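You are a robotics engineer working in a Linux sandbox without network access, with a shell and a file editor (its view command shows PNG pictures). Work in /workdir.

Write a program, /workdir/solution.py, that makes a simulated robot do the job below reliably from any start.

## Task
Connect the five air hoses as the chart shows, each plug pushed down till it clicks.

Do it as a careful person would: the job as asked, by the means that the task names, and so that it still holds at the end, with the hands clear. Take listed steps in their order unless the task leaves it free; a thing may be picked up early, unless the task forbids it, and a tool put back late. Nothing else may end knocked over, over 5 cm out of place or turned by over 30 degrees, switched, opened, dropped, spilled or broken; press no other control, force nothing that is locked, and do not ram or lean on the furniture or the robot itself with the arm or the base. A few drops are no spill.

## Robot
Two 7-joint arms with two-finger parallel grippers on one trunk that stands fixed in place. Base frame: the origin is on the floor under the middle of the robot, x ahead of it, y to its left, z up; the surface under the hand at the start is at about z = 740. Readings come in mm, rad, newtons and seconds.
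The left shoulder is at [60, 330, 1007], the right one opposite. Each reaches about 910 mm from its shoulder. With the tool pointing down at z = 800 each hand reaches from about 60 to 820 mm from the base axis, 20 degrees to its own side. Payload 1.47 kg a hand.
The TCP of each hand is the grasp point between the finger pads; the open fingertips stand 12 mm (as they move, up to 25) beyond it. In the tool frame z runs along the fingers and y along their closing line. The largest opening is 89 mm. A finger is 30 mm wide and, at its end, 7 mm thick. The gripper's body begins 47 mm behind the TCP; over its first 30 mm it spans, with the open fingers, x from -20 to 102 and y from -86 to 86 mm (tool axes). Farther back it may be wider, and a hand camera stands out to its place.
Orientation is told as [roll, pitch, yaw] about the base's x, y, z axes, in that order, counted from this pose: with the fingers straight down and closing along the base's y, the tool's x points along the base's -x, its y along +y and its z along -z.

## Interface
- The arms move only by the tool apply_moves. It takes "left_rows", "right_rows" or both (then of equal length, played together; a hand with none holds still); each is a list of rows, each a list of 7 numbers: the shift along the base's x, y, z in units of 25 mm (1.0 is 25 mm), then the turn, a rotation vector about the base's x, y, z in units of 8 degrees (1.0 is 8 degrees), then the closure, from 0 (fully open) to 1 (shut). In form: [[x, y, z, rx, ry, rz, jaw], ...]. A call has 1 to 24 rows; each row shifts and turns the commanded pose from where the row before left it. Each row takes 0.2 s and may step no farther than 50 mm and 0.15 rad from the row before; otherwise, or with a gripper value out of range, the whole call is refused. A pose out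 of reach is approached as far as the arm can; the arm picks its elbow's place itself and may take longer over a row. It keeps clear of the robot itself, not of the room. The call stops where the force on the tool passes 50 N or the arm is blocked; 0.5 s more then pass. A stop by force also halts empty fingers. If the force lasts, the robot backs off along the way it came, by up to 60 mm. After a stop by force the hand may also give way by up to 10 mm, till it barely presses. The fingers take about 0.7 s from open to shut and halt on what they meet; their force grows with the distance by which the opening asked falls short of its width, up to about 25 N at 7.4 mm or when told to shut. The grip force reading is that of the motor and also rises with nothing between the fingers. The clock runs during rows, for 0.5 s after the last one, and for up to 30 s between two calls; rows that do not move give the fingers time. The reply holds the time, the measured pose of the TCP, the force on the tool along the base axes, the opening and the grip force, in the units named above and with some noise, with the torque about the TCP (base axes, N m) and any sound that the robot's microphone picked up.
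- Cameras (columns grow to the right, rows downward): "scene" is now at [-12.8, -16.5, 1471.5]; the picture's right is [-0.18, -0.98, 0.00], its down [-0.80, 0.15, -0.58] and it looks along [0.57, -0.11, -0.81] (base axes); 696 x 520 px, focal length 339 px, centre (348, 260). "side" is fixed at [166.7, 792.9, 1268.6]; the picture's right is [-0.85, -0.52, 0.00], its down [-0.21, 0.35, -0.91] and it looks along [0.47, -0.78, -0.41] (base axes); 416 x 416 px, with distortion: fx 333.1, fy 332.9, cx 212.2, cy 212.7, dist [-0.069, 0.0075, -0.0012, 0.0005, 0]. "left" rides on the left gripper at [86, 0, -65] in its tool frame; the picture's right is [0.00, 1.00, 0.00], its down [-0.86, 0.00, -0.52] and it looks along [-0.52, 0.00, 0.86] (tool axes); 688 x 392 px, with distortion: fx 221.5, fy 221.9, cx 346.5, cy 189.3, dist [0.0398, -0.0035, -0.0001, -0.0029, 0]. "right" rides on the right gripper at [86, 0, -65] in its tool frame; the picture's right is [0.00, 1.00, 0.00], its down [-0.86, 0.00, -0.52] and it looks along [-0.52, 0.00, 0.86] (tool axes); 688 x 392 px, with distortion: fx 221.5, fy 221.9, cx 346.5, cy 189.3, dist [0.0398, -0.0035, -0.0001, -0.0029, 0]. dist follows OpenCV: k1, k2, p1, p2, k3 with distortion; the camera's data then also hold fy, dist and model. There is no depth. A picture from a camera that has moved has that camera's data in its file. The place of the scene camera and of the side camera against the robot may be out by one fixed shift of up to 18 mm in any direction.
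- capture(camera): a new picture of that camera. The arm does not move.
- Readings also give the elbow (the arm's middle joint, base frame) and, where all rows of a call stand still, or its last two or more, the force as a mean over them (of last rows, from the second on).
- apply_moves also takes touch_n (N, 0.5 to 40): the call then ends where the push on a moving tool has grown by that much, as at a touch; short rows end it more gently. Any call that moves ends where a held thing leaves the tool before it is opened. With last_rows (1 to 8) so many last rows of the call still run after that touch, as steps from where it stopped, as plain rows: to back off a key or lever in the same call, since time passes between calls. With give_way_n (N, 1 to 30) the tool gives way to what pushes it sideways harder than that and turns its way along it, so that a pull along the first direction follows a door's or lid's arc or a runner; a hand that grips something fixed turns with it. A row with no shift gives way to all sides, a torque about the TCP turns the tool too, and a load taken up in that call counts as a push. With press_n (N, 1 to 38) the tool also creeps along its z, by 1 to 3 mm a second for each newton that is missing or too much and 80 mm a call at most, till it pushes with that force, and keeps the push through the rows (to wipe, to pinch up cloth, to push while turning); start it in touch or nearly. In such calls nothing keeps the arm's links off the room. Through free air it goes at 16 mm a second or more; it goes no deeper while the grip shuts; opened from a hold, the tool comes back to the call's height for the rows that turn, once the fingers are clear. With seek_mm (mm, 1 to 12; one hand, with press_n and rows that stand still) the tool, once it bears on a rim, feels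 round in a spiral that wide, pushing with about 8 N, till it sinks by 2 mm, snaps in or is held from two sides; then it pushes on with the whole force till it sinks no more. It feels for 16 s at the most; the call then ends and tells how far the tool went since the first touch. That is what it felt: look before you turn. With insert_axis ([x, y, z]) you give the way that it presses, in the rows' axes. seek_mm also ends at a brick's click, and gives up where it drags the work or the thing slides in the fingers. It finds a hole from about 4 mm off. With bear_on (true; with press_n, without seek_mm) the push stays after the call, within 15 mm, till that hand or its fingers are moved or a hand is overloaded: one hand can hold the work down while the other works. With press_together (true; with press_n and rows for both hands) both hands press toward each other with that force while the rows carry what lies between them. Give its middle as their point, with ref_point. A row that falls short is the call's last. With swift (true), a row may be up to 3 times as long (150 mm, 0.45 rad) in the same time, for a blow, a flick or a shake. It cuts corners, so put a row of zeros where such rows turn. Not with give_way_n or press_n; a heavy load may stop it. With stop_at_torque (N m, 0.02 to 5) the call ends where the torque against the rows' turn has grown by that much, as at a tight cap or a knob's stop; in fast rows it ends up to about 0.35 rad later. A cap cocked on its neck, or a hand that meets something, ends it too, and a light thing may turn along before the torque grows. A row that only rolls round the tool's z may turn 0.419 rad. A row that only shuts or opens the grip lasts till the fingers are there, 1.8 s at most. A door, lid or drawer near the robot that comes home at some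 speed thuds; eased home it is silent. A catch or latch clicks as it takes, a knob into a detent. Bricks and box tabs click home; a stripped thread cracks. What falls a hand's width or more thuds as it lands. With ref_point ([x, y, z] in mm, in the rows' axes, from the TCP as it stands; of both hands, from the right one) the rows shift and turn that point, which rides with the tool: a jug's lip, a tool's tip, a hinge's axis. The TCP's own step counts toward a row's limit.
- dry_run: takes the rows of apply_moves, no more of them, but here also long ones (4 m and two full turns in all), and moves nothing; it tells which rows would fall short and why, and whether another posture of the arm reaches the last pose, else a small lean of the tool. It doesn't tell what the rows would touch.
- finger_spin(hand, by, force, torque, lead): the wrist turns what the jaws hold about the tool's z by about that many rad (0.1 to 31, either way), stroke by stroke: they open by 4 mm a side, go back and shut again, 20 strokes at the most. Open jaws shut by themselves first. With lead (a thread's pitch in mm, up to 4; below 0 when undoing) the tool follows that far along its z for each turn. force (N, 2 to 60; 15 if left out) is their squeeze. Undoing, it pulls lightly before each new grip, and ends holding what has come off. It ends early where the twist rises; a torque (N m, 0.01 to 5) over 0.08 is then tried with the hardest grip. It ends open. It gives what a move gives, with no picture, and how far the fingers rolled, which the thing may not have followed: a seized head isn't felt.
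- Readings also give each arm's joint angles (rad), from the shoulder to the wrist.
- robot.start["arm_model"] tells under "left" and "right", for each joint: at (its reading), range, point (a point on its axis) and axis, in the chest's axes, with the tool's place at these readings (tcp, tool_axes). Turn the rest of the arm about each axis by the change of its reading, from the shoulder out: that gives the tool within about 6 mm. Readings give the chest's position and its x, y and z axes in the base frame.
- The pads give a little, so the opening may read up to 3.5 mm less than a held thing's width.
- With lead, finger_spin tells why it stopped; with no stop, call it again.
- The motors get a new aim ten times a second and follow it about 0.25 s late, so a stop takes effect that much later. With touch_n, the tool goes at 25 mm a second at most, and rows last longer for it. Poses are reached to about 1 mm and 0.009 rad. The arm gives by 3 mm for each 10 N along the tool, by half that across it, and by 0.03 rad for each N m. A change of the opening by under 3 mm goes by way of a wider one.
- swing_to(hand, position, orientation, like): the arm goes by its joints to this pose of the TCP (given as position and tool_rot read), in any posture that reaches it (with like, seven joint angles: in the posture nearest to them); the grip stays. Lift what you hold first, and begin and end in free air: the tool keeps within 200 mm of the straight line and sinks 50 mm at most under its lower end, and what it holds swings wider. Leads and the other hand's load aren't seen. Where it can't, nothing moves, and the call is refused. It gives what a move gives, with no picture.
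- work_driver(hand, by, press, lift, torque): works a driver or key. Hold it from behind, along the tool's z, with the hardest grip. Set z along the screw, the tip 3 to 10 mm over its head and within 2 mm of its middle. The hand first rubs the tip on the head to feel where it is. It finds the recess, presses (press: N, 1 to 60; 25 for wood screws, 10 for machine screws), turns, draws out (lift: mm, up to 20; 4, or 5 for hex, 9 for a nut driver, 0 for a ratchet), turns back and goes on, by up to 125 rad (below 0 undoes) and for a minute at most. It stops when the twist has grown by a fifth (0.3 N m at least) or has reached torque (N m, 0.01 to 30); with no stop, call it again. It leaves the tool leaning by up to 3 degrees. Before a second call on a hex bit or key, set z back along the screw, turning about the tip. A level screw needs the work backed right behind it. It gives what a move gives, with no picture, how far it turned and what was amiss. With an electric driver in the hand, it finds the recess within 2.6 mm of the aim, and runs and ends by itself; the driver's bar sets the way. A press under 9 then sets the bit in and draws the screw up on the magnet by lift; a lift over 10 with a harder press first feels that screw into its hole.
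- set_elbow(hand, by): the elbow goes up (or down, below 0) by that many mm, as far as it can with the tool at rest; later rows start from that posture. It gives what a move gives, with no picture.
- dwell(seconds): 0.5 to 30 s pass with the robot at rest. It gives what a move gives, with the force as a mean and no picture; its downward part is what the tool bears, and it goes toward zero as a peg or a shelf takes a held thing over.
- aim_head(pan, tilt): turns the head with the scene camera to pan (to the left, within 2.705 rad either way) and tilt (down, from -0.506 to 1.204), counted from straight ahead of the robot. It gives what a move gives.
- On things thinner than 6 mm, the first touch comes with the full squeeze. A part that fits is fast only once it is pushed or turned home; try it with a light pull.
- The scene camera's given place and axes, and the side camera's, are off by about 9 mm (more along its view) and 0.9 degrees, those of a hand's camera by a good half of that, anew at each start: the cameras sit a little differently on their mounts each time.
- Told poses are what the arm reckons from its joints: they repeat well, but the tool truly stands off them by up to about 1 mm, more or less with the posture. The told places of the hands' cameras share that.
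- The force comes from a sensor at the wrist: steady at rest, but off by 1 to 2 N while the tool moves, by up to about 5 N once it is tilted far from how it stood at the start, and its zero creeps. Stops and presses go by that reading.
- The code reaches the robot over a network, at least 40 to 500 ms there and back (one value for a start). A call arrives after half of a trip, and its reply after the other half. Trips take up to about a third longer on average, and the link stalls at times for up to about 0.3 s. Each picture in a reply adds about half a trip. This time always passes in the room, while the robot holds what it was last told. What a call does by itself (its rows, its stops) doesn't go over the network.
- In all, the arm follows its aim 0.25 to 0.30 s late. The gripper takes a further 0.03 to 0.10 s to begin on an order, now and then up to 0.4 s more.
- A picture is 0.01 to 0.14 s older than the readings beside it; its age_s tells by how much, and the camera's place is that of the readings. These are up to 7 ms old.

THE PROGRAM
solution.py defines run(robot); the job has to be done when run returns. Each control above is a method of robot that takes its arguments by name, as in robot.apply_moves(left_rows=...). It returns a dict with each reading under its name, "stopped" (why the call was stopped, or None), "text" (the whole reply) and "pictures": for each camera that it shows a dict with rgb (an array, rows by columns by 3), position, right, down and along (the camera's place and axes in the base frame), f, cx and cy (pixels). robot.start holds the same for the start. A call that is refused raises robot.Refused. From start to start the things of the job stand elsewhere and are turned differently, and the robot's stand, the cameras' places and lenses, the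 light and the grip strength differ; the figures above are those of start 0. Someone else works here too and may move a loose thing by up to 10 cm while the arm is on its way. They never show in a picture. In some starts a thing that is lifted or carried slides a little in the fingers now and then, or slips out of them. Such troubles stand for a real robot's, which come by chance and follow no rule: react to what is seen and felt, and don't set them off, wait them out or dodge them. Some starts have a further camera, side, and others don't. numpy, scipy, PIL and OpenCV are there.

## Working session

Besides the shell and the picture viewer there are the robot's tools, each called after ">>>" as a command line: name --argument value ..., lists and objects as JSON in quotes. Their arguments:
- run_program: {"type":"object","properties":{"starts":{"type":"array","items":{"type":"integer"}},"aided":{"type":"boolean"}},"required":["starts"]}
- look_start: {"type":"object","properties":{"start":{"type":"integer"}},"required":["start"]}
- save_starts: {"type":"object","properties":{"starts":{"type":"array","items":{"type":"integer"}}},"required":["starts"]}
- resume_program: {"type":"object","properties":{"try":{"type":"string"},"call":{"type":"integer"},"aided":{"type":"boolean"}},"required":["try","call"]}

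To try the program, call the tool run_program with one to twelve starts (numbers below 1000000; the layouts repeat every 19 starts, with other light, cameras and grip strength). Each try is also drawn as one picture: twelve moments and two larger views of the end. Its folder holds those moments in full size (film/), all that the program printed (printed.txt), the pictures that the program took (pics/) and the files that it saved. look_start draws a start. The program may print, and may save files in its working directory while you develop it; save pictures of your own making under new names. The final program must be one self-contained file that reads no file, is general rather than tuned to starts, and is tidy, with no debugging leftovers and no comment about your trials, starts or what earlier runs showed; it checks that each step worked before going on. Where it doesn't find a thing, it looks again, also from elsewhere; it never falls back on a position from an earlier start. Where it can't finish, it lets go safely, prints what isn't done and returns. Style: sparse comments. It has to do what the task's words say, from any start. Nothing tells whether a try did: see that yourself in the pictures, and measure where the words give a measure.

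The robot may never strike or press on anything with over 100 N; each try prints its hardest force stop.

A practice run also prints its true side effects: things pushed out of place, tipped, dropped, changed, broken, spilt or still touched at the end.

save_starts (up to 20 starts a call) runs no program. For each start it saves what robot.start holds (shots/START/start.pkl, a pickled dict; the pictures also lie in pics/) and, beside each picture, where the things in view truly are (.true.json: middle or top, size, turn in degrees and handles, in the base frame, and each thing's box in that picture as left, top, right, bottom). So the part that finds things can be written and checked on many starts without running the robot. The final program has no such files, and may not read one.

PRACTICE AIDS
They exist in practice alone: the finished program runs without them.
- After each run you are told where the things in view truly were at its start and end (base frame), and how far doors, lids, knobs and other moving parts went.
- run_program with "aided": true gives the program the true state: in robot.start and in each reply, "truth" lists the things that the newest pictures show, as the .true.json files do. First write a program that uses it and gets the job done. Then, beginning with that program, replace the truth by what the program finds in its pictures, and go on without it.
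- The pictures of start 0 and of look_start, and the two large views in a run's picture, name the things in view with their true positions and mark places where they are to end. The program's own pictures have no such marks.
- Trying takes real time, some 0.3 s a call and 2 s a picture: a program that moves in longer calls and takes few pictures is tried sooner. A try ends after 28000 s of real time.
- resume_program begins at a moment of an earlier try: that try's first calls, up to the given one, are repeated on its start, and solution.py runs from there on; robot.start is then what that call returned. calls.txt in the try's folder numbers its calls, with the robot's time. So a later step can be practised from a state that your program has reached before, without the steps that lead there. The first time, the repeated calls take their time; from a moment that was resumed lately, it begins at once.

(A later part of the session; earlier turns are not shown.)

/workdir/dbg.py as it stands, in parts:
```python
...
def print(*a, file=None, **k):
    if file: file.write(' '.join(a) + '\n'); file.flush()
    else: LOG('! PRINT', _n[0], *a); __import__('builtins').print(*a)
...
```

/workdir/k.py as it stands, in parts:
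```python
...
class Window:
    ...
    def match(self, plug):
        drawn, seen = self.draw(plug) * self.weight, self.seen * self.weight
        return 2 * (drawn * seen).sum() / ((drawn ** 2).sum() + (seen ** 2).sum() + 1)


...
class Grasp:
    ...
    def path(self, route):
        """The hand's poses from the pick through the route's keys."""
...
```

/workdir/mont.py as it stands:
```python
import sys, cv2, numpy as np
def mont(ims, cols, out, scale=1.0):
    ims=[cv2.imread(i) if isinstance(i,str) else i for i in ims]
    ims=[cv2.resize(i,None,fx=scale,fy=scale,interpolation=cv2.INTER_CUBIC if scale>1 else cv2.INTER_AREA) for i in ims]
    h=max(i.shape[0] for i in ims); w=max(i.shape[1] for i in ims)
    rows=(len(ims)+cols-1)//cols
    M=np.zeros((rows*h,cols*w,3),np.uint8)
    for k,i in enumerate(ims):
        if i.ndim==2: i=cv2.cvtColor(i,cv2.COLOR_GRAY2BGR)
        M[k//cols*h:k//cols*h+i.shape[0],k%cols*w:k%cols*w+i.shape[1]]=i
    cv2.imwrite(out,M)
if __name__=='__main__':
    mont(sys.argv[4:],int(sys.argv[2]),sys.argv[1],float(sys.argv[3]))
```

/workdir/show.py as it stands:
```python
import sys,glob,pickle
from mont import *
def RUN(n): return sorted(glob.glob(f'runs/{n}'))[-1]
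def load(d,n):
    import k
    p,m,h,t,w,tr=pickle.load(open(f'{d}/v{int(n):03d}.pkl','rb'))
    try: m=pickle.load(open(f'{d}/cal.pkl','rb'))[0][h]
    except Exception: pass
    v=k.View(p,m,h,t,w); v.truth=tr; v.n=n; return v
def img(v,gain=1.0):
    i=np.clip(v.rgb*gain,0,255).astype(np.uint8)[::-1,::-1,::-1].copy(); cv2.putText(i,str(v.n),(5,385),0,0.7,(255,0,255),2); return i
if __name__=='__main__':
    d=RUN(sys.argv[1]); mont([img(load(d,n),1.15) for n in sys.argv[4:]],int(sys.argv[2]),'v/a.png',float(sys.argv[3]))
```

View /workdir/v/a.png

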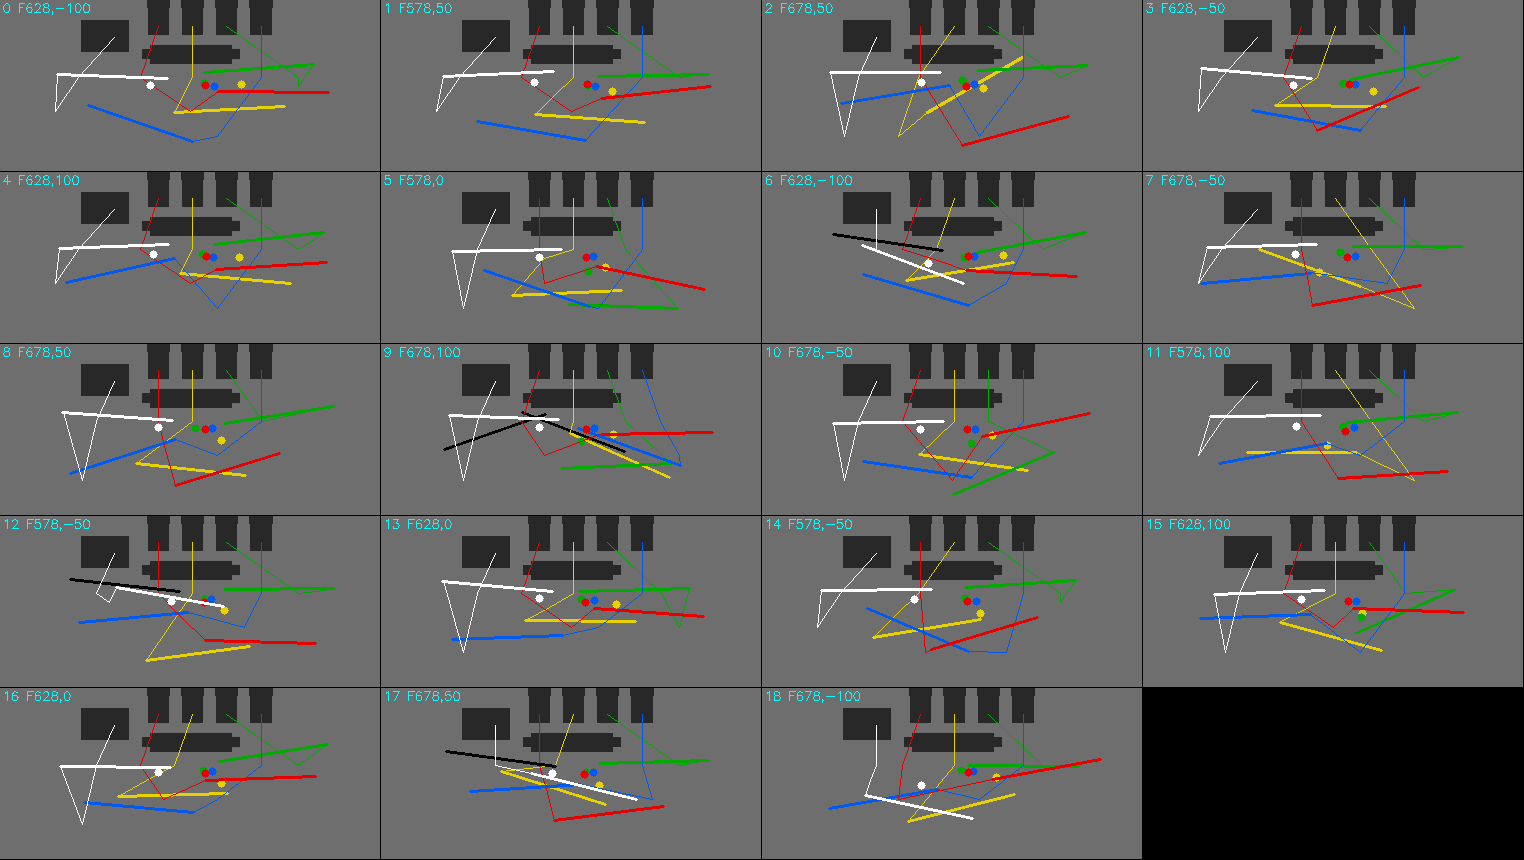

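```bash
cd /workdir && df -h . | tail -1; du -sh runs/006_start16 runs/006_start16/pics; ls runs/006_start16/pics | sed -n '1,12p;$p' | tr '\n' ' '; ls runs/006_start16/pics | wc -l
```

```text
/dev/vda        252G  1.7G   80G   3% /
108M	runs/006_start16
000_left.json 000_left.png 000_right.json 000_right.png 000_scene.json 000_scene.png 000_side.json 000_side.png 002_right.json 002_right.png 004_left.json 004_left.png 387_right.png 190
```

>>> run_program --starts '[0,1,2,3,4,5,6,7,8,9,10,11]' --aided true

```text
start 0: the program ran to its end; ended at 671 s after 331 calls; force stops 0; side effects: none; picture: runs/007_start0/film.png
truly, at the start (base frame, mm): white air hose middle [556.0, 119.0, 744.0]; white hose plug middle [561.0, 274.0, 748.0], turned 178.0 degrees; white hose plug middle [551.0, -37.0, 748.0], turned 178.0 degrees; green air hose middle [578.0, -290.0, 744.0]; green hose plug middle [566.0, -135.0, 748.0], turned -176.0 degrees; green hose plug middle [589.0, -445.0, 748.0], turned -176.0 degrees; red air hose middle [512.0, -330.0, 744.0]; red hose plug middle [513.0, -175.0, 748.0], turned 180.0 degrees; red hose plug middle [510.0, -486.0, 748.0], turned 180.0 degrees; blue air hose middle [426.0, 40.0, 744.0]; blue hose plug middle [477.0, 187.0, 748.0], turned 161.0 degrees; blue hose plug middle [375.0, -107.0, 748.0], turned 161.0 degrees; yellow air hose middle [463.0, -207.0, 744.0]; yellow hose plug middle [454.0, -52.0, 748.0], turned -176.0 degrees; yellow hose plug middle [472.0, -362.0, 748.0], turned -176.0 degrees
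truly, at the end (base frame, mm): white air hose middle [654.0, 44.0, 875.0]; white hose plug middle [665.0, 113.0, 810.0], turned -6.0 degrees; white hose plug middle [629.0, -8.0, 782.0], turned 165.0 degrees; green air hose middle [658.0, -132.0, 854.0]; green hose plug middle [628.0, -54.0, 782.0], turned 108.0 degrees; green hose plug middle [695.0, -200.0, 776.0], turned -119.0 degrees; red air hose middle [661.0, -55.0, 861.0]; red hose plug middle [628.0, -100.0, 782.0], turned 13.0 degrees; blue air hose middle [658.0, -222.0, 854.0]; blue hose plug middle [628.0, -146.0, 782.0], turned 78.0 degrees; blue hose plug middle [695.0, -295.0, 776.0], turned -165.0 degrees; yellow air hose middle [671.0, -136.0, 857.0]; yellow hose plug middle [695.0, -105.0, 776.0], turned -13.0 degrees; yellow hose plug middle [628.0, -192.0, 782.0], turned 57.0 degrees
red hose: the plug did not click
red hose: the hand did not get to the plug

start 1: the program ran to its end; ended at 591 s after 359 calls; force stops 0; side effects: none; picture: runs/007_start1/film.png
truly, at the start (base frame, mm): white air hose middle [512.0, 252.0, 744.0]; white hose plug middle [505.0, 408.0, 748.0], turned -177.0 degrees; white hose plug middle [519.0, 97.0, 748.0], turned -177.0 degrees; green air hose middle [509.0, -178.0, 744.0]; green hose plug middle [505.0, -22.0, 748.0], turned -179.0 degrees; green hose plug middle [512.0, -333.0, 748.0], turned -178.0 degrees; red air hose middle [461.0, -183.0, 744.0]; red hose plug middle [444.0, -29.0, 748.0], turned -173.0 degrees; red hose plug middle [478.0, -338.0, 748.0], turned -174.0 degrees; blue air hose middle [353.0, 161.0, 744.0]; blue hose plug middle [380.0, 315.0, 748.0], turned 170.0 degrees; blue hose plug middle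 [326.0, 8.0, 748.0], turned 170.0 degrees; yellow air hose middle [389.0, -1.0, 744.0]; yellow hose plug middle [401.0, 155.0, 748.0], turned 176.0 degrees; yellow hose plug middle [377.0, -156.0, 748.0], turned 176.0 degrees
truly, at the end (base frame, mm): white air hose middle [602.0, 194.0, 876.0]; white hose plug middle [615.0, 263.0, 810.0], turned -20.0 degrees; white hose plug middle [579.0, 142.0, 782.0], turned -147.0 degrees; green air hose middle [613.0, 23.0, 855.0]; green hose plug middle [578.0, 96.0, 782.0], turned -95.0 degrees; green hose plug middle [645.0, -50.0, 776.0], turned -120.0 degrees; red air hose middle [615.0, 93.0, 860.0]; red hose plug middle [645.0, 140.0, 776.0], turned -18.0 degrees; red hose plug middle [579.0, 50.0, 783.0], turned 35.0 degrees; blue air hose middle [610.0, -72.0, 854.0]; blue hose plug middle [578.0, 4.0, 782.0], turned 91.0 degrees; blue hose plug middle [645.0, -145.0, 776.0], turned -159.0 degrees; yellow air hose middle [621.0, 22.0, 855.0]; yellow hose plug middle [578.0, -42.0, 782.0], turned 85.0 degrees; yellow hose plug middle [645.0, 45.0, 776.0], turned -138.0 degrees
blue hose: the fingers did not close on the plug alone
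blue hose: the fingers did not close on the plug alone
white hose: no hand can get at the plug
white hose: the fingers met something beside the plug

start 2: the program ran to its end; ended at 1353 s after 579 calls; force stops 0; side effects: none; picture: runs/007_start2/film.png
truly, at the start (base frame, mm): white air hose middle [618.0, 237.0, 744.0]; white hose plug middle [616.0, 392.0, 748.0], turned -180.0 degrees; white hose plug middle [618.0, 81.0, 748.0], turned -179.0 degrees; green air hose middle [628.0, -172.0, 744.0]; green hose plug middle [622.0, -17.0, 748.0], turned 178.0 degrees; green hose plug middle [637.0, -327.0, 748.0], turned 6.0 degrees; red air hose middle [454.0, -124.0, 744.0]; red hose plug middle [412.0, 26.0, 748.0], turned -164.0 degrees; red hose plug middle [495.0, -274.0, 748.0], turned -164.0 degrees; blue air hose middle [555.0, 208.0, 744.0]; blue hose plug middle [530.0, 362.0, 748.0], turned -171.0 degrees; blue hose plug middle [581.0, 55.0, 748.0], turned -171.0 degrees; yellow air hose middle [584.0, -11.0, 747.0]; yellow hose plug middle [505.0, 123.0, 748.0], turned 27.0 degrees; yellow hose plug middle [660.0, -146.0, 748.0], turned -135.0 degrees
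truly, at the end (base frame, mm): white air hose middle [698.0, 193.0, 875.0]; white hose plug middle [715.0, 263.0, 810.0], turned -3.0 degrees; white hose plug middle [678.0, 142.0, 782.0], turned 101.0 degrees; green air hose middle [711.0, 30.0, 854.0]; green hose plug middle [678.0, 96.0, 782.0], turned 77.0 degrees; green hose plug middle [745.0, -50.0, 776.0], turned 157.0 degrees; red air hose middle [714.0, 91.0, 860.0]; red hose plug middle [745.0, 140.0, 776.0], turned -24.0 degrees; red hose plug middle [678.0, 50.0, 782.0], turned 35.0 degrees; blue air hose middle [719.0, -68.0, 854.0]; blue hose plug middle [678.0, 4.0, 782.0], turned 63.0 degrees; blue hose plug middle [745.0, -145.0, 776.0], turned 171.0 degrees; yellow air hose middle [718.0, -47.0, 817.0]; yellow hose plug middle [745.0, 45.0, 776.0], turned -18.0 degrees; yellow hose plug middle [628.0, -129.0, 753.0], turned 124.0 degrees
yellow hose: the fingers did not close on the plug alone
yellow hose: the fingers met something beside the plug
yellow hose: the fingers did not close on the plug alone
yellow hose: the fingers did not close on the plug alone
yellow hose: the fingers did not close on the plug alone
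yellow hose: the plug did not click
green hose: the plug did not click
green hose: the plug is no longer where it was seen
green hose: the plug did not click
green hose: the plug did not click
blue hose: the plug did not click
Not done: the yellow hose is not plugged into 4

start 3: the program ran to its end; ended at 574 s after 392 calls; force stops 0; side effects: none; picture: runs/007_start3/film.png
truly, at the start (base frame, mm): white air hose middle [565.0, 165.0, 744.0]; white hose plug middle [578.0, 320.0, 748.0], turned 175.0 degrees; white hose plug middle [550.0, 10.0, 748.0], turned 175.0 degrees; green air hose middle [578.0, -245.0, 744.0]; green hose plug middle [547.0, -93.0, 748.0], turned -168.0 degrees; green hose plug middle [609.0, -398.0, 748.0], turned -168.0 degrees; red air hose middle [467.0, -144.0, 745.0]; red hose plug middle [405.0, -1.0, 749.0], turned -7.0 degrees; red hose plug middle [525.0, -288.0, 748.0], turned -158.0 degrees; blue air hose middle [433.0, 25.0, 744.0]; blue hose plug middle [461.0, 178.0, 748.0], turned 170.0 degrees; blue hose plug middle [406.0, -128.0, 748.0], turned 0.0 degrees; yellow air hose middle [475.0, -42.0, 745.0]; yellow hose plug middle [476.0, 114.0, 748.0], turned 179.0 degrees; yellow hose plug middle [472.0, -197.0, 748.0], turned -20.0 degrees
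truly, at the end (base frame, mm): white air hose middle [647.0, 94.0, 875.0]; white hose plug middle [665.0, 163.0, 810.0], turned -2.0 degrees; white hose plug middle [629.0, 42.0, 782.0], turned 82.0 degrees; green air hose middle [649.0, -85.0, 852.0]; green hose plug middle [628.0, -4.0, 782.0], turned 142.0 degrees; green hose plug middle [695.0, -150.0, 776.0], turned -119.0 degrees; red air hose middle [661.0, -6.0, 860.0]; red hose plug middle [695.0, 40.0, 776.0], turned -11.0 degrees; red hose plug middle [628.0, -50.0, 782.0], turned 31.0 degrees; blue air hose middle [656.0, -174.0, 853.0]; blue hose plug middle [695.0, -245.0, 776.0], turned -57.0 degrees; blue hose plug middle [628.0, -96.0, 782.0], turned 73.0 degrees; yellow air hose middle [660.0, -82.0, 857.0]; yellow hose plug middle [628.0, -142.0, 782.0], turned -150.0 degrees; yellow hose plug middle [695.0, -55.0, 776.0], turned -10.0 degrees
yellow hose: the plug is no longer where it was seen
white hose: the plug is no longer where it was seen

start 4: the program ran to its end; ended at 613 s after 380 calls; force stops 0; side effects: none; picture: runs/007_start4/film.png
truly, at the start (base frame, mm): white air hose middle [562.0, 314.0, 744.0]; white hose plug middle [555.0, 469.0, 748.0], turned -178.0 degrees; white hose plug middle [567.0, 158.0, 748.0], turned -178.0 degrees; green air hose middle [582.0, -116.0, 744.0]; green hose plug middle [565.0, 38.0, 748.0], turned -174.0 degrees; green hose plug middle [599.0, -271.0, 748.0], turned -174.0 degrees; red air hose middle [506.0, -124.0, 744.0]; red hose plug middle [496.0, 32.0, 748.0], turned -176.0 degrees; red hose plug middle [516.0, -279.0, 748.0], turned -176.0 degrees; blue air hose middle [494.0, 295.0, 744.0];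 blue hose plug middle [461.0, 447.0, 748.0], turned -168.0 degrees; blue hose plug middle [528.0, 143.0, 748.0], turned -168.0 degrees; yellow air hose middle [472.0, -24.0, 744.0]; yellow hose plug middle [485.0, 131.0, 748.0], turned 176.0 degrees; yellow hose plug middle [459.0, -179.0, 748.0], turned 176.0 degrees
truly, at the end (base frame, mm): white air hose middle [653.0, 242.0, 875.0]; white hose plug middle [665.0, 313.0, 810.0], turned -7.0 degrees; white hose plug middle [629.0, 192.0, 782.0], turned 147.0 degrees; green air hose middle [653.0, 63.0, 853.0]; green hose plug middle [628.0, 145.0, 782.0], turned 115.0 degrees; green hose plug middle [695.0, 0.0, 776.0], turned -119.0 degrees; red air hose middle [665.0, 142.0, 860.0]; red hose plug middle [695.0, 190.0, 776.0], turned -3.0 degrees; red hose plug middle [629.0, 100.0, 782.0], turned 37.0 degrees; blue air hose middle [655.0, -26.0, 853.0]; blue hose plug middle [695.0, -95.0, 776.0], turned -32.0 degrees; blue hose plug middle [628.0, 54.0, 782.0], turned -76.0 degrees; yellow air hose middle [670.0, 62.0, 858.0]; yellow hose plug middle [695.0, 95.0, 776.0], turned -16.0 degrees; yellow hose plug middle [628.0, 8.0, 782.0], turned 50.0 degrees
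white hose: the plug did not click

start 5: the program ran to its end; ended at 718 s after 411 calls; force stops 0; side effects: none; picture: runs/007_start5/film.png
truly, at the start (base frame, mm): white air hose middle [500.0, 180.0, 744.0]; white hose plug middle [497.0, 335.0, 748.0], turned -179.0 degrees; white hose plug middle [503.0, 25.0, 748.0], turned -179.0 degrees; green air hose middle [357.0, -142.0, 746.0]; green hose plug middle [349.0, 12.0, 749.0], turned 2.0 degrees; green hose plug middle [340.0, -297.0, 748.0], turned 172.0 degrees; red air hose middle [425.0, -219.0, 744.0]; red hose plug middle [457.0, -66.0, 748.0], turned 168.0 degrees; red hose plug middle [392.0, -371.0, 748.0], turned 168.0 degrees; blue air hose middle [395.0, 97.0, 744.0]; blue hose plug middle [446.0, 244.0, 748.0], turned -17.0 degrees; blue hose plug middle [344.0, -51.0, 748.0], turned 155.0 degrees; yellow air hose middle [392.0, 14.0, 747.0]; yellow hose plug middle [375.0, 169.0, 748.0], turned -155.0 degrees; yellow hose plug middle [390.0, -141.0, 748.0], turned -4.0 degrees
truly, at the end (base frame, mm): white air hose middle [599.0, 142.0, 875.0]; white hose plug middle [615.0, 213.0, 810.0], turned -12.0 degrees; white hose plug middle [579.0, 92.0, 782.0], turned 120.0 degrees; green air hose middle [609.0, -28.0, 855.0]; green hose plug middle [578.0, 46.0, 782.0], turned 149.0 degrees; green hose plug middle [645.0, -100.0, 776.0], turned -149.0 degrees; red air hose middle [614.0, 41.0, 860.0]; red hose plug middle [645.0, 90.0, 776.0], turned -24.0 degrees; red hose plug middle [578.0, 0.0, 782.0], turned 48.0 degrees; blue air hose middle [606.0, -124.0, 853.0]; blue hose plug middle [645.0, -195.0, 776.0], turned -48.0 degrees; blue hose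 plug middle [578.0, -46.0, 782.0], turned 77.0 degrees; yellow air hose middle [617.0, -34.0, 857.0]; yellow hose plug middle [578.0, -92.0, 782.0], turned 86.0 degrees; yellow hose plug middle [645.0, -5.0, 776.0], turned -160.0 degrees
yellow hose: the plug did not click
yellow hose: the fingers did not close on the plug alone
yellow hose: the fingers did not close on the plug alone
yellow hose: the plug is no longer where it was seen

start 6: the program ran to its end; ended at 720 s after 345 calls; force stops 0; side effects: none; picture: runs/007_start6/film.png
truly, at the start (base frame, mm): white air hose middle [573.0, 80.0, 744.0]; white hose plug middle [595.0, 234.0, 748.0], turned 172.0 degrees; white hose plug middle [550.0, -74.0, 748.0], turned 172.0 degrees; green air hose middle [574.0, -319.0, 744.0]; green hose plug middle [545.0, -166.0, 748.0], turned -170.0 degrees; green hose plug middle [601.0, -472.0, 748.0], turned -169.0 degrees; red air hose middle [486.0, -292.0, 744.0]; red hose plug middle [495.0, -136.0, 748.0], turned 178.0 degrees; red hose plug middle [477.0, -447.0, 748.0], turned -3.0 degrees; blue air hose middle [440.0, 2.0, 744.0]; blue hose plug middle [485.0, 151.0, 748.0], turned 163.0 degrees; blue hose plug middle [395.0, -147.0, 748.0], turned 163.0 degrees; yellow air hose middle [478.0, -122.0, 747.0]; yellow hose plug middle [466.0, 31.0, 748.0], turned -1.0 degrees; yellow hose plug middle [518.0, -272.0, 748.0], turned -140.0 degrees
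truly, at the end (base frame, mm): white air hose middle [651.0, 42.0, 875.0]; white hose plug middle [665.0, 113.0, 810.0], turned -12.0 degrees; white hose plug middle [629.0, -8.0, 782.0], turned 125.0 degrees; green air hose middle [652.0, -137.0, 852.0]; green hose plug middle [628.0, -54.0, 782.0], turned 139.0 degrees; green hose plug middle [695.0, -200.0, 776.0], turned -120.0 degrees; red air hose middle [664.0, -58.0, 860.0]; red hose plug middle [695.0, -10.0, 776.0], turned -24.0 degrees; red hose plug middle [629.0, -100.0, 782.0], turned 47.0 degrees; blue air hose middle [661.0, -222.0, 854.0]; blue hose plug middle [629.0, -146.0, 782.0], turned 82.0 degrees; blue hose plug middle [695.0, -295.0, 776.0], turned -176.0 degrees; yellow air hose middle [673.0, -136.0, 858.0]; yellow hose plug middle [695.0, -105.0, 776.0], turned -3.0 degrees; yellow hose plug middle [628.0, -192.0, 782.0], turned 120.0 degrees
yellow hose: the fingers met something beside the plug

start 7: the program ran to its end; ended at 730 s after 357 calls; force stops 0; side effects: none; picture: runs/007_start7/film.png
truly, at the start (base frame, mm): white air hose middle [612.0, 150.0, 744.0]; white hose plug middle [607.0, 305.0, 748.0], turned -178.0 degrees; white hose plug middle [617.0, -6.0, 748.0], turned -179.0 degrees; green air hose middle [611.0, -256.0, 744.0]; green hose plug middle [610.0, -100.0, 748.0], turned -180.0 degrees; green hose plug middle [610.0, -411.0, 748.0], turned -180.0 degrees; red air hose middle [476.0, -142.0, 744.0]; red hose plug middle [448.0, 11.0, 748.0], turned -169.0 degrees; red hose plug middle [504.0, -295.0, 748.0], turned -169.0 degrees; blue air hose middle [523.0, 166.0, 744.0]; blue hose plug middle [508.0, 320.0, 748.0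], turned -175.0 degrees; blue hose plug middle [537.0, 11.0, 748.0], turned 7.0 degrees; yellow air hose middle [531.0, 25.0, 747.0]; yellow hose plug middle [603.0, 159.0, 749.0], turned 162.0 degrees; yellow hose plug middle [500.0, -126.0, 748.0], turned -4.0 degrees
truly, at the end (base frame, mm): white air hose middle [700.0, 94.0, 876.0]; white hose plug middle [715.0, 163.0, 810.0], turned 7.0 degrees; white hose plug middle [679.0, 42.0, 782.0], turned 146.0 degrees; green air hose middle [708.0, -82.0, 855.0]; green hose plug middle [678.0, -4.0, 782.0], turned 166.0 degrees; green hose plug middle [745.0, -150.0, 776.0], turned -117.0 degrees; red air hose middle [714.0, -10.0, 860.0]; red hose plug middle [745.0, 40.0, 776.0], turned -23.0 degrees; red hose plug middle [679.0, -50.0, 783.0], turned 59.0 degrees; blue air hose middle [709.0, -172.0, 854.0]; blue hose plug middle [679.0, -96.0, 782.0], turned 78.0 degrees; blue hose plug middle [746.0, -245.0, 776.0], turned -170.0 degrees; yellow air hose middle [720.0, -85.0, 857.0]; yellow hose plug middle [745.0, -55.0, 776.0], turned -6.0 degrees; yellow hose plug middle [678.0, -142.0, 782.0], turned 80.0 degrees
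yellow hose: the plug did not click
yellow hose: the plug did not click

start 8: the program ran to its end; ended at 269 s after 183 calls; force stops 0; side effects: none; picture: runs/007_start8/film.png
truly, at the start (base frame, mm): white air hose middle [616.0, 253.0, 744.0]; white hose plug middle [627.0, 408.0, 748.0], turned 176.0 degrees; white hose plug middle [604.0, 98.0, 748.0], turned 176.0 degrees; green air hose middle [621.0, -195.0, 744.0]; green hose plug middle [596.0, -42.0, 748.0], turned -171.0 degrees; green hose plug middle [646.0, -349.0, 748.0], turned -170.0 degrees; red air hose middle [469.0, -52.0, 744.0]; red hose plug middle [423.0, 96.0, 748.0], turned 13.0 degrees; red hose plug middle [516.0, -200.0, 748.0], turned -163.0 degrees; blue air hose middle [506.0, 238.0, 744.0]; blue hose plug middle [458.0, 386.0, 748.0], turned -162.0 degrees; blue hose plug middle [555.0, 91.0, 748.0], turned -162.0 degrees; yellow air hose middle [478.0, 50.0, 746.0]; yellow hose plug middle [487.0, 205.0, 748.0], turned 2.0 degrees; yellow hose plug middle [452.0, -104.0, 748.0], turned -171.0 degrees
truly, at the end (base frame, mm): white air hose middle [616.0, 253.0, 744.0]; white hose plug middle [627.0, 408.0, 748.0], turned 176.0 degrees; white hose plug middle [604.0, 98.0, 748.0], turned 176.0 degrees; green air hose middle [621.0, -195.0, 744.0]; green hose plug middle [596.0, -42.0, 748.0], turned -171.0 degrees; green hose plug middle [646.0, -349.0, 748.0], turned -170.0 degrees; red air hose middle [469.0, -52.0, 744.0]; red hose plug middle [423.0, 96.0, 748.0], turned 13.0 degrees; red hose plug middle [516.0, -200.0, 748.0], turned -163.0 degrees; blue air hose middle [506.0, 238.0, 744.0]; blue hose plug middle [458.0, 386.0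, 748.0], turned -162.0 degrees; blue hose plug middle [555.0, 91.0, 748.0], turned -162.0 degrees; yellow air hose middle [478.0, 50.0, 746.0]; yellow hose plug middle [487.0, 205.0, 748.0], turned 2.0 degrees; yellow hose plug middle [452.0, -104.0, 748.0], turned -171.0 degrees
the chart could not be read
the chart could not be read
the chart could not be read

start 9: the program ran to its end; ended at 888 s after 517 calls; force stops 1, the hardest at 50 N; side effects: none; picture: runs/007_start9/film.png
truly, at the start (base frame, mm): white air hose middle [614.0, 288.0, 744.0]; white hose plug middle [619.0, 444.0, 748.0], turned -2.0 degrees; white hose plug middle [607.0, 133.0, 748.0], turned 168.0 degrees; green air hose middle [480.0, -23.0, 744.0]; green hose plug middle [473.0, 132.0, 748.0], turned -177.0 degrees; green hose plug middle [486.0, -179.0, 748.0], turned -177.0 degrees; red air hose middle [569.0, -137.0, 744.0]; red hose plug middle [567.0, 18.0, 748.0], turned -179.0 degrees; red hose plug middle [572.0, -293.0, 748.0], turned -179.0 degrees; blue air hose middle [557.0, 308.0, 747.0]; blue hose plug middle [525.0, 457.0, 748.0], turned -176.0 degrees; blue hose plug middle [624.0, 169.0, 749.0], turned 12.0 degrees; yellow air hose middle [570.0, 97.0, 745.0]; yellow hose plug middle [630.0, 241.0, 748.0], turned -42.0 degrees; yellow hose plug middle [519.0, -50.0, 748.0], turned 166.0 degrees
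truly, at the end (base frame, mm): white air hose middle [688.0, 245.0, 874.0]; white hose plug middle [715.0, 313.0, 810.0], turned -12.0 degrees; white hose plug middle [679.0, 192.0, 782.0], turned 124.0 degrees; green air hose middle [714.0, 74.0, 854.0]; green hose plug middle [678.0, 146.0, 782.0], turned 123.0 degrees; green hose plug middle [745.0, 0.0, 776.0], turned -158.0 degrees; red air hose middle [718.0, 144.0, 860.0]; red hose plug middle [678.0, 100.0, 782.0], turned 81.0 degrees; red hose plug middle [745.0, 190.0, 776.0], turned 160.0 degrees; blue air hose middle [715.0, -21.0, 854.0]; blue hose plug middle [745.0, -95.0, 776.0], turned 18.0 degrees; blue hose plug middle [679.0, 54.0, 782.0], turned -3.0 degrees; yellow air hose middle [484.0, 189.0, 744.0]; yellow hose plug middle [469.0, 344.0, 748.0], turned 0.0 degrees; yellow hose plug middle [510.0, 36.0, 748.0], turned -169.0 degrees
yellow hose: the fingers met something beside the plug
yellow hose: the fingers met something beside the plug
yellow hose: the fingers met something beside the plug
yellow hose: the fingers met something beside the plug
yellow hose: the fingers met something beside the plug
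yellow hose: the fingers met something beside the plug
green hose: the plug did not click
white hose: the plug did not click
Not done: the yellow hose is not plugged into yellow and 4

start 10: the program ran to its end; ended at 1433 s after 700 calls; force stops 0; side effects: none; picture: runs/007_start10/film.png
truly, at the start (base frame, mm): white air hose middle [601.0, 129.0, 744.0]; white hose plug middle [596.0, 284.0, 748.0], turned -178.0 degrees; white hose plug middle [604.0, -27.0, 748.0], turned -178.0 degrees; green air hose middle [469.0, -186.0, 747.0]; green hose plug middle [398.0, -48.0, 748.0], turned -149.0 degrees; green hose plug middle [517.0, -332.0, 748.0], turned 11.0 degrees; red air hose middle [594.0, -282.0, 744.0]; red hose plug middle [561.0, -130.0, 748.0], turned -168.0 degrees; red hose plug middle [625.0, -434.0, 748.0], turned -168.0 degrees; blue air hose middle [471.0, 48.0, 744.0]; blue hose plug middle [493.0, 202.0, 748.0], turned 171.0 degrees; blue hose plug middle [448.0, -106.0, 748.0], turned 171.0 degrees; yellow air hose middle [479.0, -106.0, 744.0]; yellow hose plug middle [512.0, 45.0, 748.0], turned 169.0 degrees; yellow hose plug middle [465.0, -261.0, 748.0], turned -177.0 degrees
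truly, at the end (base frame, mm): white air hose middle [702.0, 93.0, 875.0]; white hose plug middle [716.0, 163.0, 810.0], turned -13.0 degrees; white hose plug middle [678.0, 42.0, 782.0], turned 175.0 degrees; green air hose middle [737.0, -57.0, 833.0]; green hose plug middle [745.0, -150.0, 776.0], turned -51.0 degrees; green hose plug middle [678.0, -4.0, 783.0], turned 57.0 degrees; red air hose middle [712.0, -9.0, 861.0]; red hose plug middle [678.0, -50.0, 782.0], turned -120.0 degrees; red hose plug middle [745.0, 40.0, 776.0], turned 155.0 degrees; blue air hose middle [718.0, -169.0, 854.0]; blue hose plug middle [679.0, -96.0, 782.0], turned 75.0 degrees; blue hose plug middle [745.0, -245.0, 776.0], turned -162.0 degrees; yellow air hose middle [759.0, -156.0, 820.0]; yellow hose plug middle [745.0, -55.0, 776.0], turned 21.0 degrees; yellow hose plug middle [721.0, -203.0, 753.0], turned 90.0 degrees
yellow hose: the fingers met something beside the plug
yellow hose: the fingers met something beside the plug
yellow hose: the fingers met something beside the plug
yellow hose: the plug did not click
yellow hose: the fingers did not close on the plug alone
yellow hose: the fingers met something beside the plug
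yellow hose: the fingers met something beside the plug
yellow hose: the plug did not click
yellow hose: the fingers met something beside the plug
yellow hose: the plug did not click
green hose: the plug did not click
green hose: the plug did not click
green hose: the fingers met something beside the plug
blue hose: the fingers did not close on the plug alone
blue hose: the fingers did not close on the plug alone
red hose: the hand did not get to the plug
red hose: the fingers met something beside the plug
Not done: the yellow hose is not plugged into 4

start 11: the program ran to its end; ended at 839 s after 401 calls; force stops 0; side effects: none; picture: runs/007_start11/film.png
truly, at the start (base frame, mm): white air hose middle [519.0, 291.0, 744.0]; white hose plug middle [516.0, 446.0, 748.0], turned -179.0 degrees; white hose plug middle [520.0, 135.0, 748.0], turned -179.0 degrees; green air hose middle [513.0, -91.0, 744.0]; green hose plug middle [499.0, 64.0, 748.0], turned -175.0 degrees; green hose plug middle [527.0, -246.0, 748.0], turned -174.0 degrees; red air hose middle [354.0, -64.0, 744.0]; red hose plug middle [344.0, 91.0, 748.0], turned -176.0 degrees; red hose plug middle [364.0, -220.0, 748.0], turned -176.0 degrees; blue air hose middle [414.0, 268.0, 744.0]; blue hose plug middle [386.0, 421.0, 748.0], turned -168.0 degrees; blue hose plug middle [443.0, 116.0, 748.0], turned -169.0 degrees; yellow air hose middle [417.0, 189.0, 747.0]; yellow hose plug middle [416.0, 344.0, 748.0], turned -160.0 degrees; yellow hose plug middle [418.0, 33.0, 748.0], turned 1.0 degrees
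truly, at the end (base frame, mm): white air hose middle [597.0, 247.0, 875.0]; white hose plug middle [615.0, 313.0, 810.0], turned 69.0 degrees; white hose plug middle [579.0, 192.0, 782.0], turned 124.0 degrees; green air hose middle [615.0, 74.0, 855.0]; green hose plug middle [579.0, 146.0, 782.0], turned 67.0 degrees; green hose plug middle [645.0, 0.0, 776.0], turned -121.0 degrees; red air hose middle [613.0, 141.0, 860.0]; red hose plug middle [645.0, 190.0, 776.0], turned -28.0 degrees; red hose plug middle [578.0, 100.0, 782.0], turned 57.0 degrees; blue air hose middle [606.0, -22.0, 853.0]; blue hose plug middle [578.0, 54.0, 782.0], turned 104.0 degrees; blue hose plug middle [645.0, -95.0, 776.0], turned 169.0 degrees; yellow air hose middle [616.0, 69.0, 856.0]; yellow hose plug middle [578.0, 8.0, 782.0], turned 137.0 degrees; yellow hose plug middle [645.0, 95.0, 776.0], turned -129.0 degrees
white hose: the fingers met something beside the plug
white hose: the plug did not click
white hose: the plug did not click
white hose: the fingers met something beside the plug
white hose: the fingers met something beside the plug
```

```bash
cd /workdir; cat > L <<'P'
#!/bin/bash
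# L run start from to
python3 - "$@" <<'Q'
import sys,re,glob
r,s,a,b=sys.argv[1:5]; a,b=int(a),int(b); full=len(sys.argv)>5
n=0
for l in open(glob.glob(f'/workdir/runs/{int(r):03d}_start{s}')[0]+'/log.txt'):
    m=re.match(r'\s+(\d+) ',l)
    if m: n=int(m[1])
    if a<=n<=b and 'LOOK' not in l:
        if not full and m: l=re.sub(r'^\s+(\d+ \w+ \w) [\d.]+ (\[[^\]]*\]) \[[^\]]*\] \[[^\]]*\] ',r'\1 \2 F',l)
        l=l.replace('the force on the tool changed by as much as was asked','TOUCH').replace('; the commanded pose','|').split('|')[0]
        print(l.rstrip()[:260])
Q
P
chmod +x L; grep -h END runs/007*/log.txt | tr '\n' ' '; echo; for s in 0 1 2 3 4 5 6 7 9 10 11; do echo -n "$s: "; grep PRINT runs/007_start$s/log.txt | sed -E 's/! PRINT //; s/ hose: the / /; s/fingers did not close.*/WIDTH/; s/fingers met.*/MET/; s/plug did not click/CLICK/; s/plug is no longer.*/GONE/' | tr '\n' ';'; echo; done; ./L 7 9 50 85
```

```text
END real 1267.90 cpu 40.63 calls 331 END real 1056.07 cpu 43.72 calls 359 END real 2945.89 cpu 73.29 calls 700 END real 1550.20 cpu 46.80 calls 401 END real 2839.50 cpu 64.07 calls 579 END real 1111.33 cpu 47.70 calls 392 END real 1160.01 cpu 44.92 calls 380 END real 1284.93 cpu 49.94 calls 411 END real 1158.25 cpu 42.10 calls 345 END real 1391.73 cpu 39.88 calls 357 END real 395.92 cpu 40.49 calls 183 END real 1589.51 cpu 57.43 calls 469 
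0: 202 red CLICK;217 red hand did not get to the plug;
1: 201 blue WIDTH;218 blue WIDTH;290 white hose: no hand can get at the plug;305 white MET;
2: 106 yellow WIDTH;122 yellow MET;139 yellow WIDTH;156 yellow WIDTH;194 yellow WIDTH;222 yellow CLICK;254 green CLICK;268 green GONE;297 green CLICK;326 green CLICK;417 blue CLICK;579 Not done: the yellow hose is not plugged into 4;
3: 114 yellow GONE;340 white GONE;
4: 347 white CLICK;
5: 100 yellow CLICK;117 yellow WIDTH;156 yellow WIDTH;170 yellow GONE;
6: 67 yellow MET;
7: 77 yellow CLICK;128 yellow CLICK;
9: 63 yellow MET;81 yellow MET;99 yellow MET;117 yellow MET;135 yellow MET;151 yellow MET;219 green CLICK;415 white CLICK;469 Not done: the yellow hose is not plugged into yellow and 4;
10: 65 yellow MET;81 yellow MET;97 yellow MET;126 yellow CLICK;163 yellow WIDTH;198 yellow MET;214 yellow MET;242 yellow CLICK;258 yellow MET;286 yellow CLICK;338 green CLICK;372 green CLICK;451 green MET;512 blue WIDTH;529 blue WIDTH;608 red hand did not get to the plug;624 red MET;700 Not done: the yellow hose is not plugged into 4;
11: 251 white MET;281 white CLICK;312 white CLICK;328 white MET;344 white MET;
51 ap l [587.0,22.2,969.7] F[-0.1,-0.2,-0.1] w 88.80
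54 ap l [587.7,182.6,970.9] F[0.3,0.1,0.2] w 88.80
< find_ends Plug([518.8,-49.0,748.5] way -105 dip -2 m 0.99) err 1 Plug([628.1,239.8,749.0] way 69 dip -4 m 0.98) err 2
NOPLAN 502.48 120
56 sw l [602.2,171.8,969.4] F[0.3,-0.4,-0.1] w 88.80
PLAN left Pinch (-70, 0) Plug([628.1,239.8,749.0] way 69 dip -4 m 0.98) cost 530.98 530.98 [[485,271,784,96,57],[485,271,780,96,57]] tail [494.0,191.1,750.0]
> shift 57 yellow['yellow', '4']
> take 57 yellow['yellow', '4']
58 ap l [523.0,201.7,842.0] F[0.3,-0.2,0.1] w 59.90
60 ap l [602.3,170.8,810.7] F[0.3,-0.3,-0.1] w 59.90
62 ap l [600.8,176.4,783.2] F[0.4,0.6,1.8] w 26.70
63 ap l [604.5,173.9,780.4] F[-0.2,0.4,3.3] w 27.30 b[623.0,170.0,749.0]t84 ih[2.0,17.8,29.3] 8  TOUCH
! PRINT 63 yellow hose: the fingers met something beside the plug
64 ap l [604.7,174.2,780.5] F[-0.3,0.4,3.0] w 27.30 b[624.0,170.0,749.0]t84 ih[2.0,18.7,29.4]
65 ap l [604.1,174.2,968.4] F[0.3,0.1,-0.3] w 26.70
> find_ends 65 yellow['yellow', '4']
67 ap l [559.5,54.2,969.4] F[0.3,-0.3,0.3] w 88.80
70 ap l [559.4,210.5,971.2] F[0.3,-0.4,-0.1] w 88.80
< find_ends Plug([518.7,-46.6,748.5] way -105 dip -3 m 0.98) err 3 Plug([628.6,240.0,748.4] way 66 dip -2 m 0.98) err 1
NOPLAN 461.53 180
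73 ap l [380.8,470.0,1038.8] F[0.3,-0.4,0.2] w 88.80
74 sw r [538.0,24.0,969.9] F[-0.1,-0.2,0.2] w 88.80
PLAN right Pinch (-70, 25) Plug([518.7,-46.6,748.5] way -105 dip -3 m 0.98) cost 516.29 516.29 [[575,-250,785,-71,57],[575,-250,781,-71,57]] tail [583.7,-170.7,750.0]
> shift 75 yellow['yellow', '4']
> take 75 yellow['yellow', '4']
76 ap r [453.5,8.8,841.2] F[-0.3,-0.1,0.2] w 59.90
78 ap r [538.2,23.6,811.4] F[-0.1,-0.2,0.3] w 59.90
80 ap r [537.2,19.8,780.8] F[0.0,-0.1,0.2] w 26.70
81 ap r [537.7,20.4,771.9] F[-0.2,-0.2,0.3] w 26.70 8  TOUCH
! PRINT 81 yellow hose: the fingers met something beside the plug
82 ap r [536.5,20.0,771.5] F[-0.2,-0.1,0.0] w 26.70
83 ap r [536.5,19.7,969.8] F[-0.2,-0.3,0.0] w 26.70
> find_ends 83 yellow['yellow', '4']
  84 dry right hand would fall short: row 1 (row 1: joint 7 at its end (1 is at the shoulder); short by 21.0 mm and 0.332 rad; another posture of the arm reaches the last pose)
85 sw r [560.0,129.4,970.3] F[-0.3,-0.1,0.1] w 26.70
```

```bash
cd /workdir && grep -c . runs/007_start8/log.txt; ls runs/007_start8/v0[4-6]*; python3 show.py '007_start8' 2 0.8 $(ls runs/007_start8/v*.pkl | sed -n 17,20p | grep -o '[0-9]*.pkl' | cut -c1-3)
```

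```text
137
runs/007_start8/v040.pkl
runs/007_start8/v043.pkl
runs/007_start8/v046.pkl
runs/007_start8/v049.pkl
runs/007_start8/v052.pkl
runs/007_start8/v055.pkl
runs/007_start8/v058.pkl
runs/007_start8/v060.pkl
runs/007_start8/v062.pkl
runs/007_start8/v067.pkl
```

View /workdir/v/a.png

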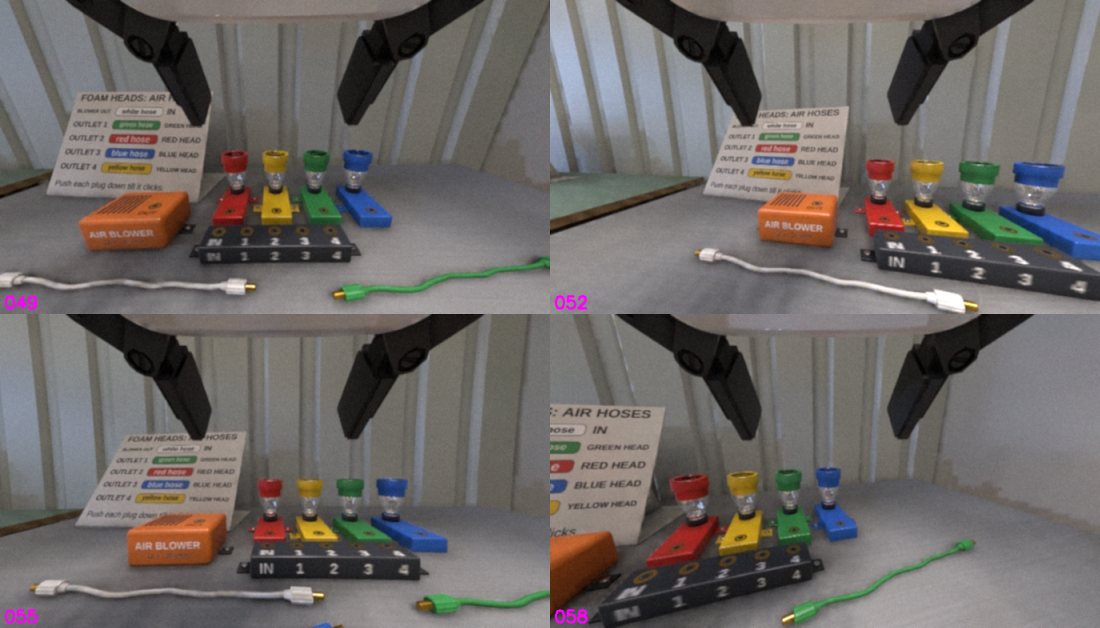

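```bash
cd /workdir && cat > t5.py <<'P'
import k,time
from show import *
ims=[]
for s,n in ((9,52),(10,54),(11,330),(8,49)):
    d=RUN(f'007_start{s}')
    import os
    while not os.path.exists(f'{d}/v{n:03d}.pkl'): n+=1
    v=load(d,n)
    from lay import BGR
    m=sum(v[c][...,None]*np.array(BGR[c]) for c in k.COLOURS)*v['clear'][...,None]
    ims+=[img(v),np.clip(m,0,255).astype(np.uint8)[::-1,::-1]]
mont(ims,2,'v/a.png',0.85)
P
python3 t5.py
```

```text
(no output)
```

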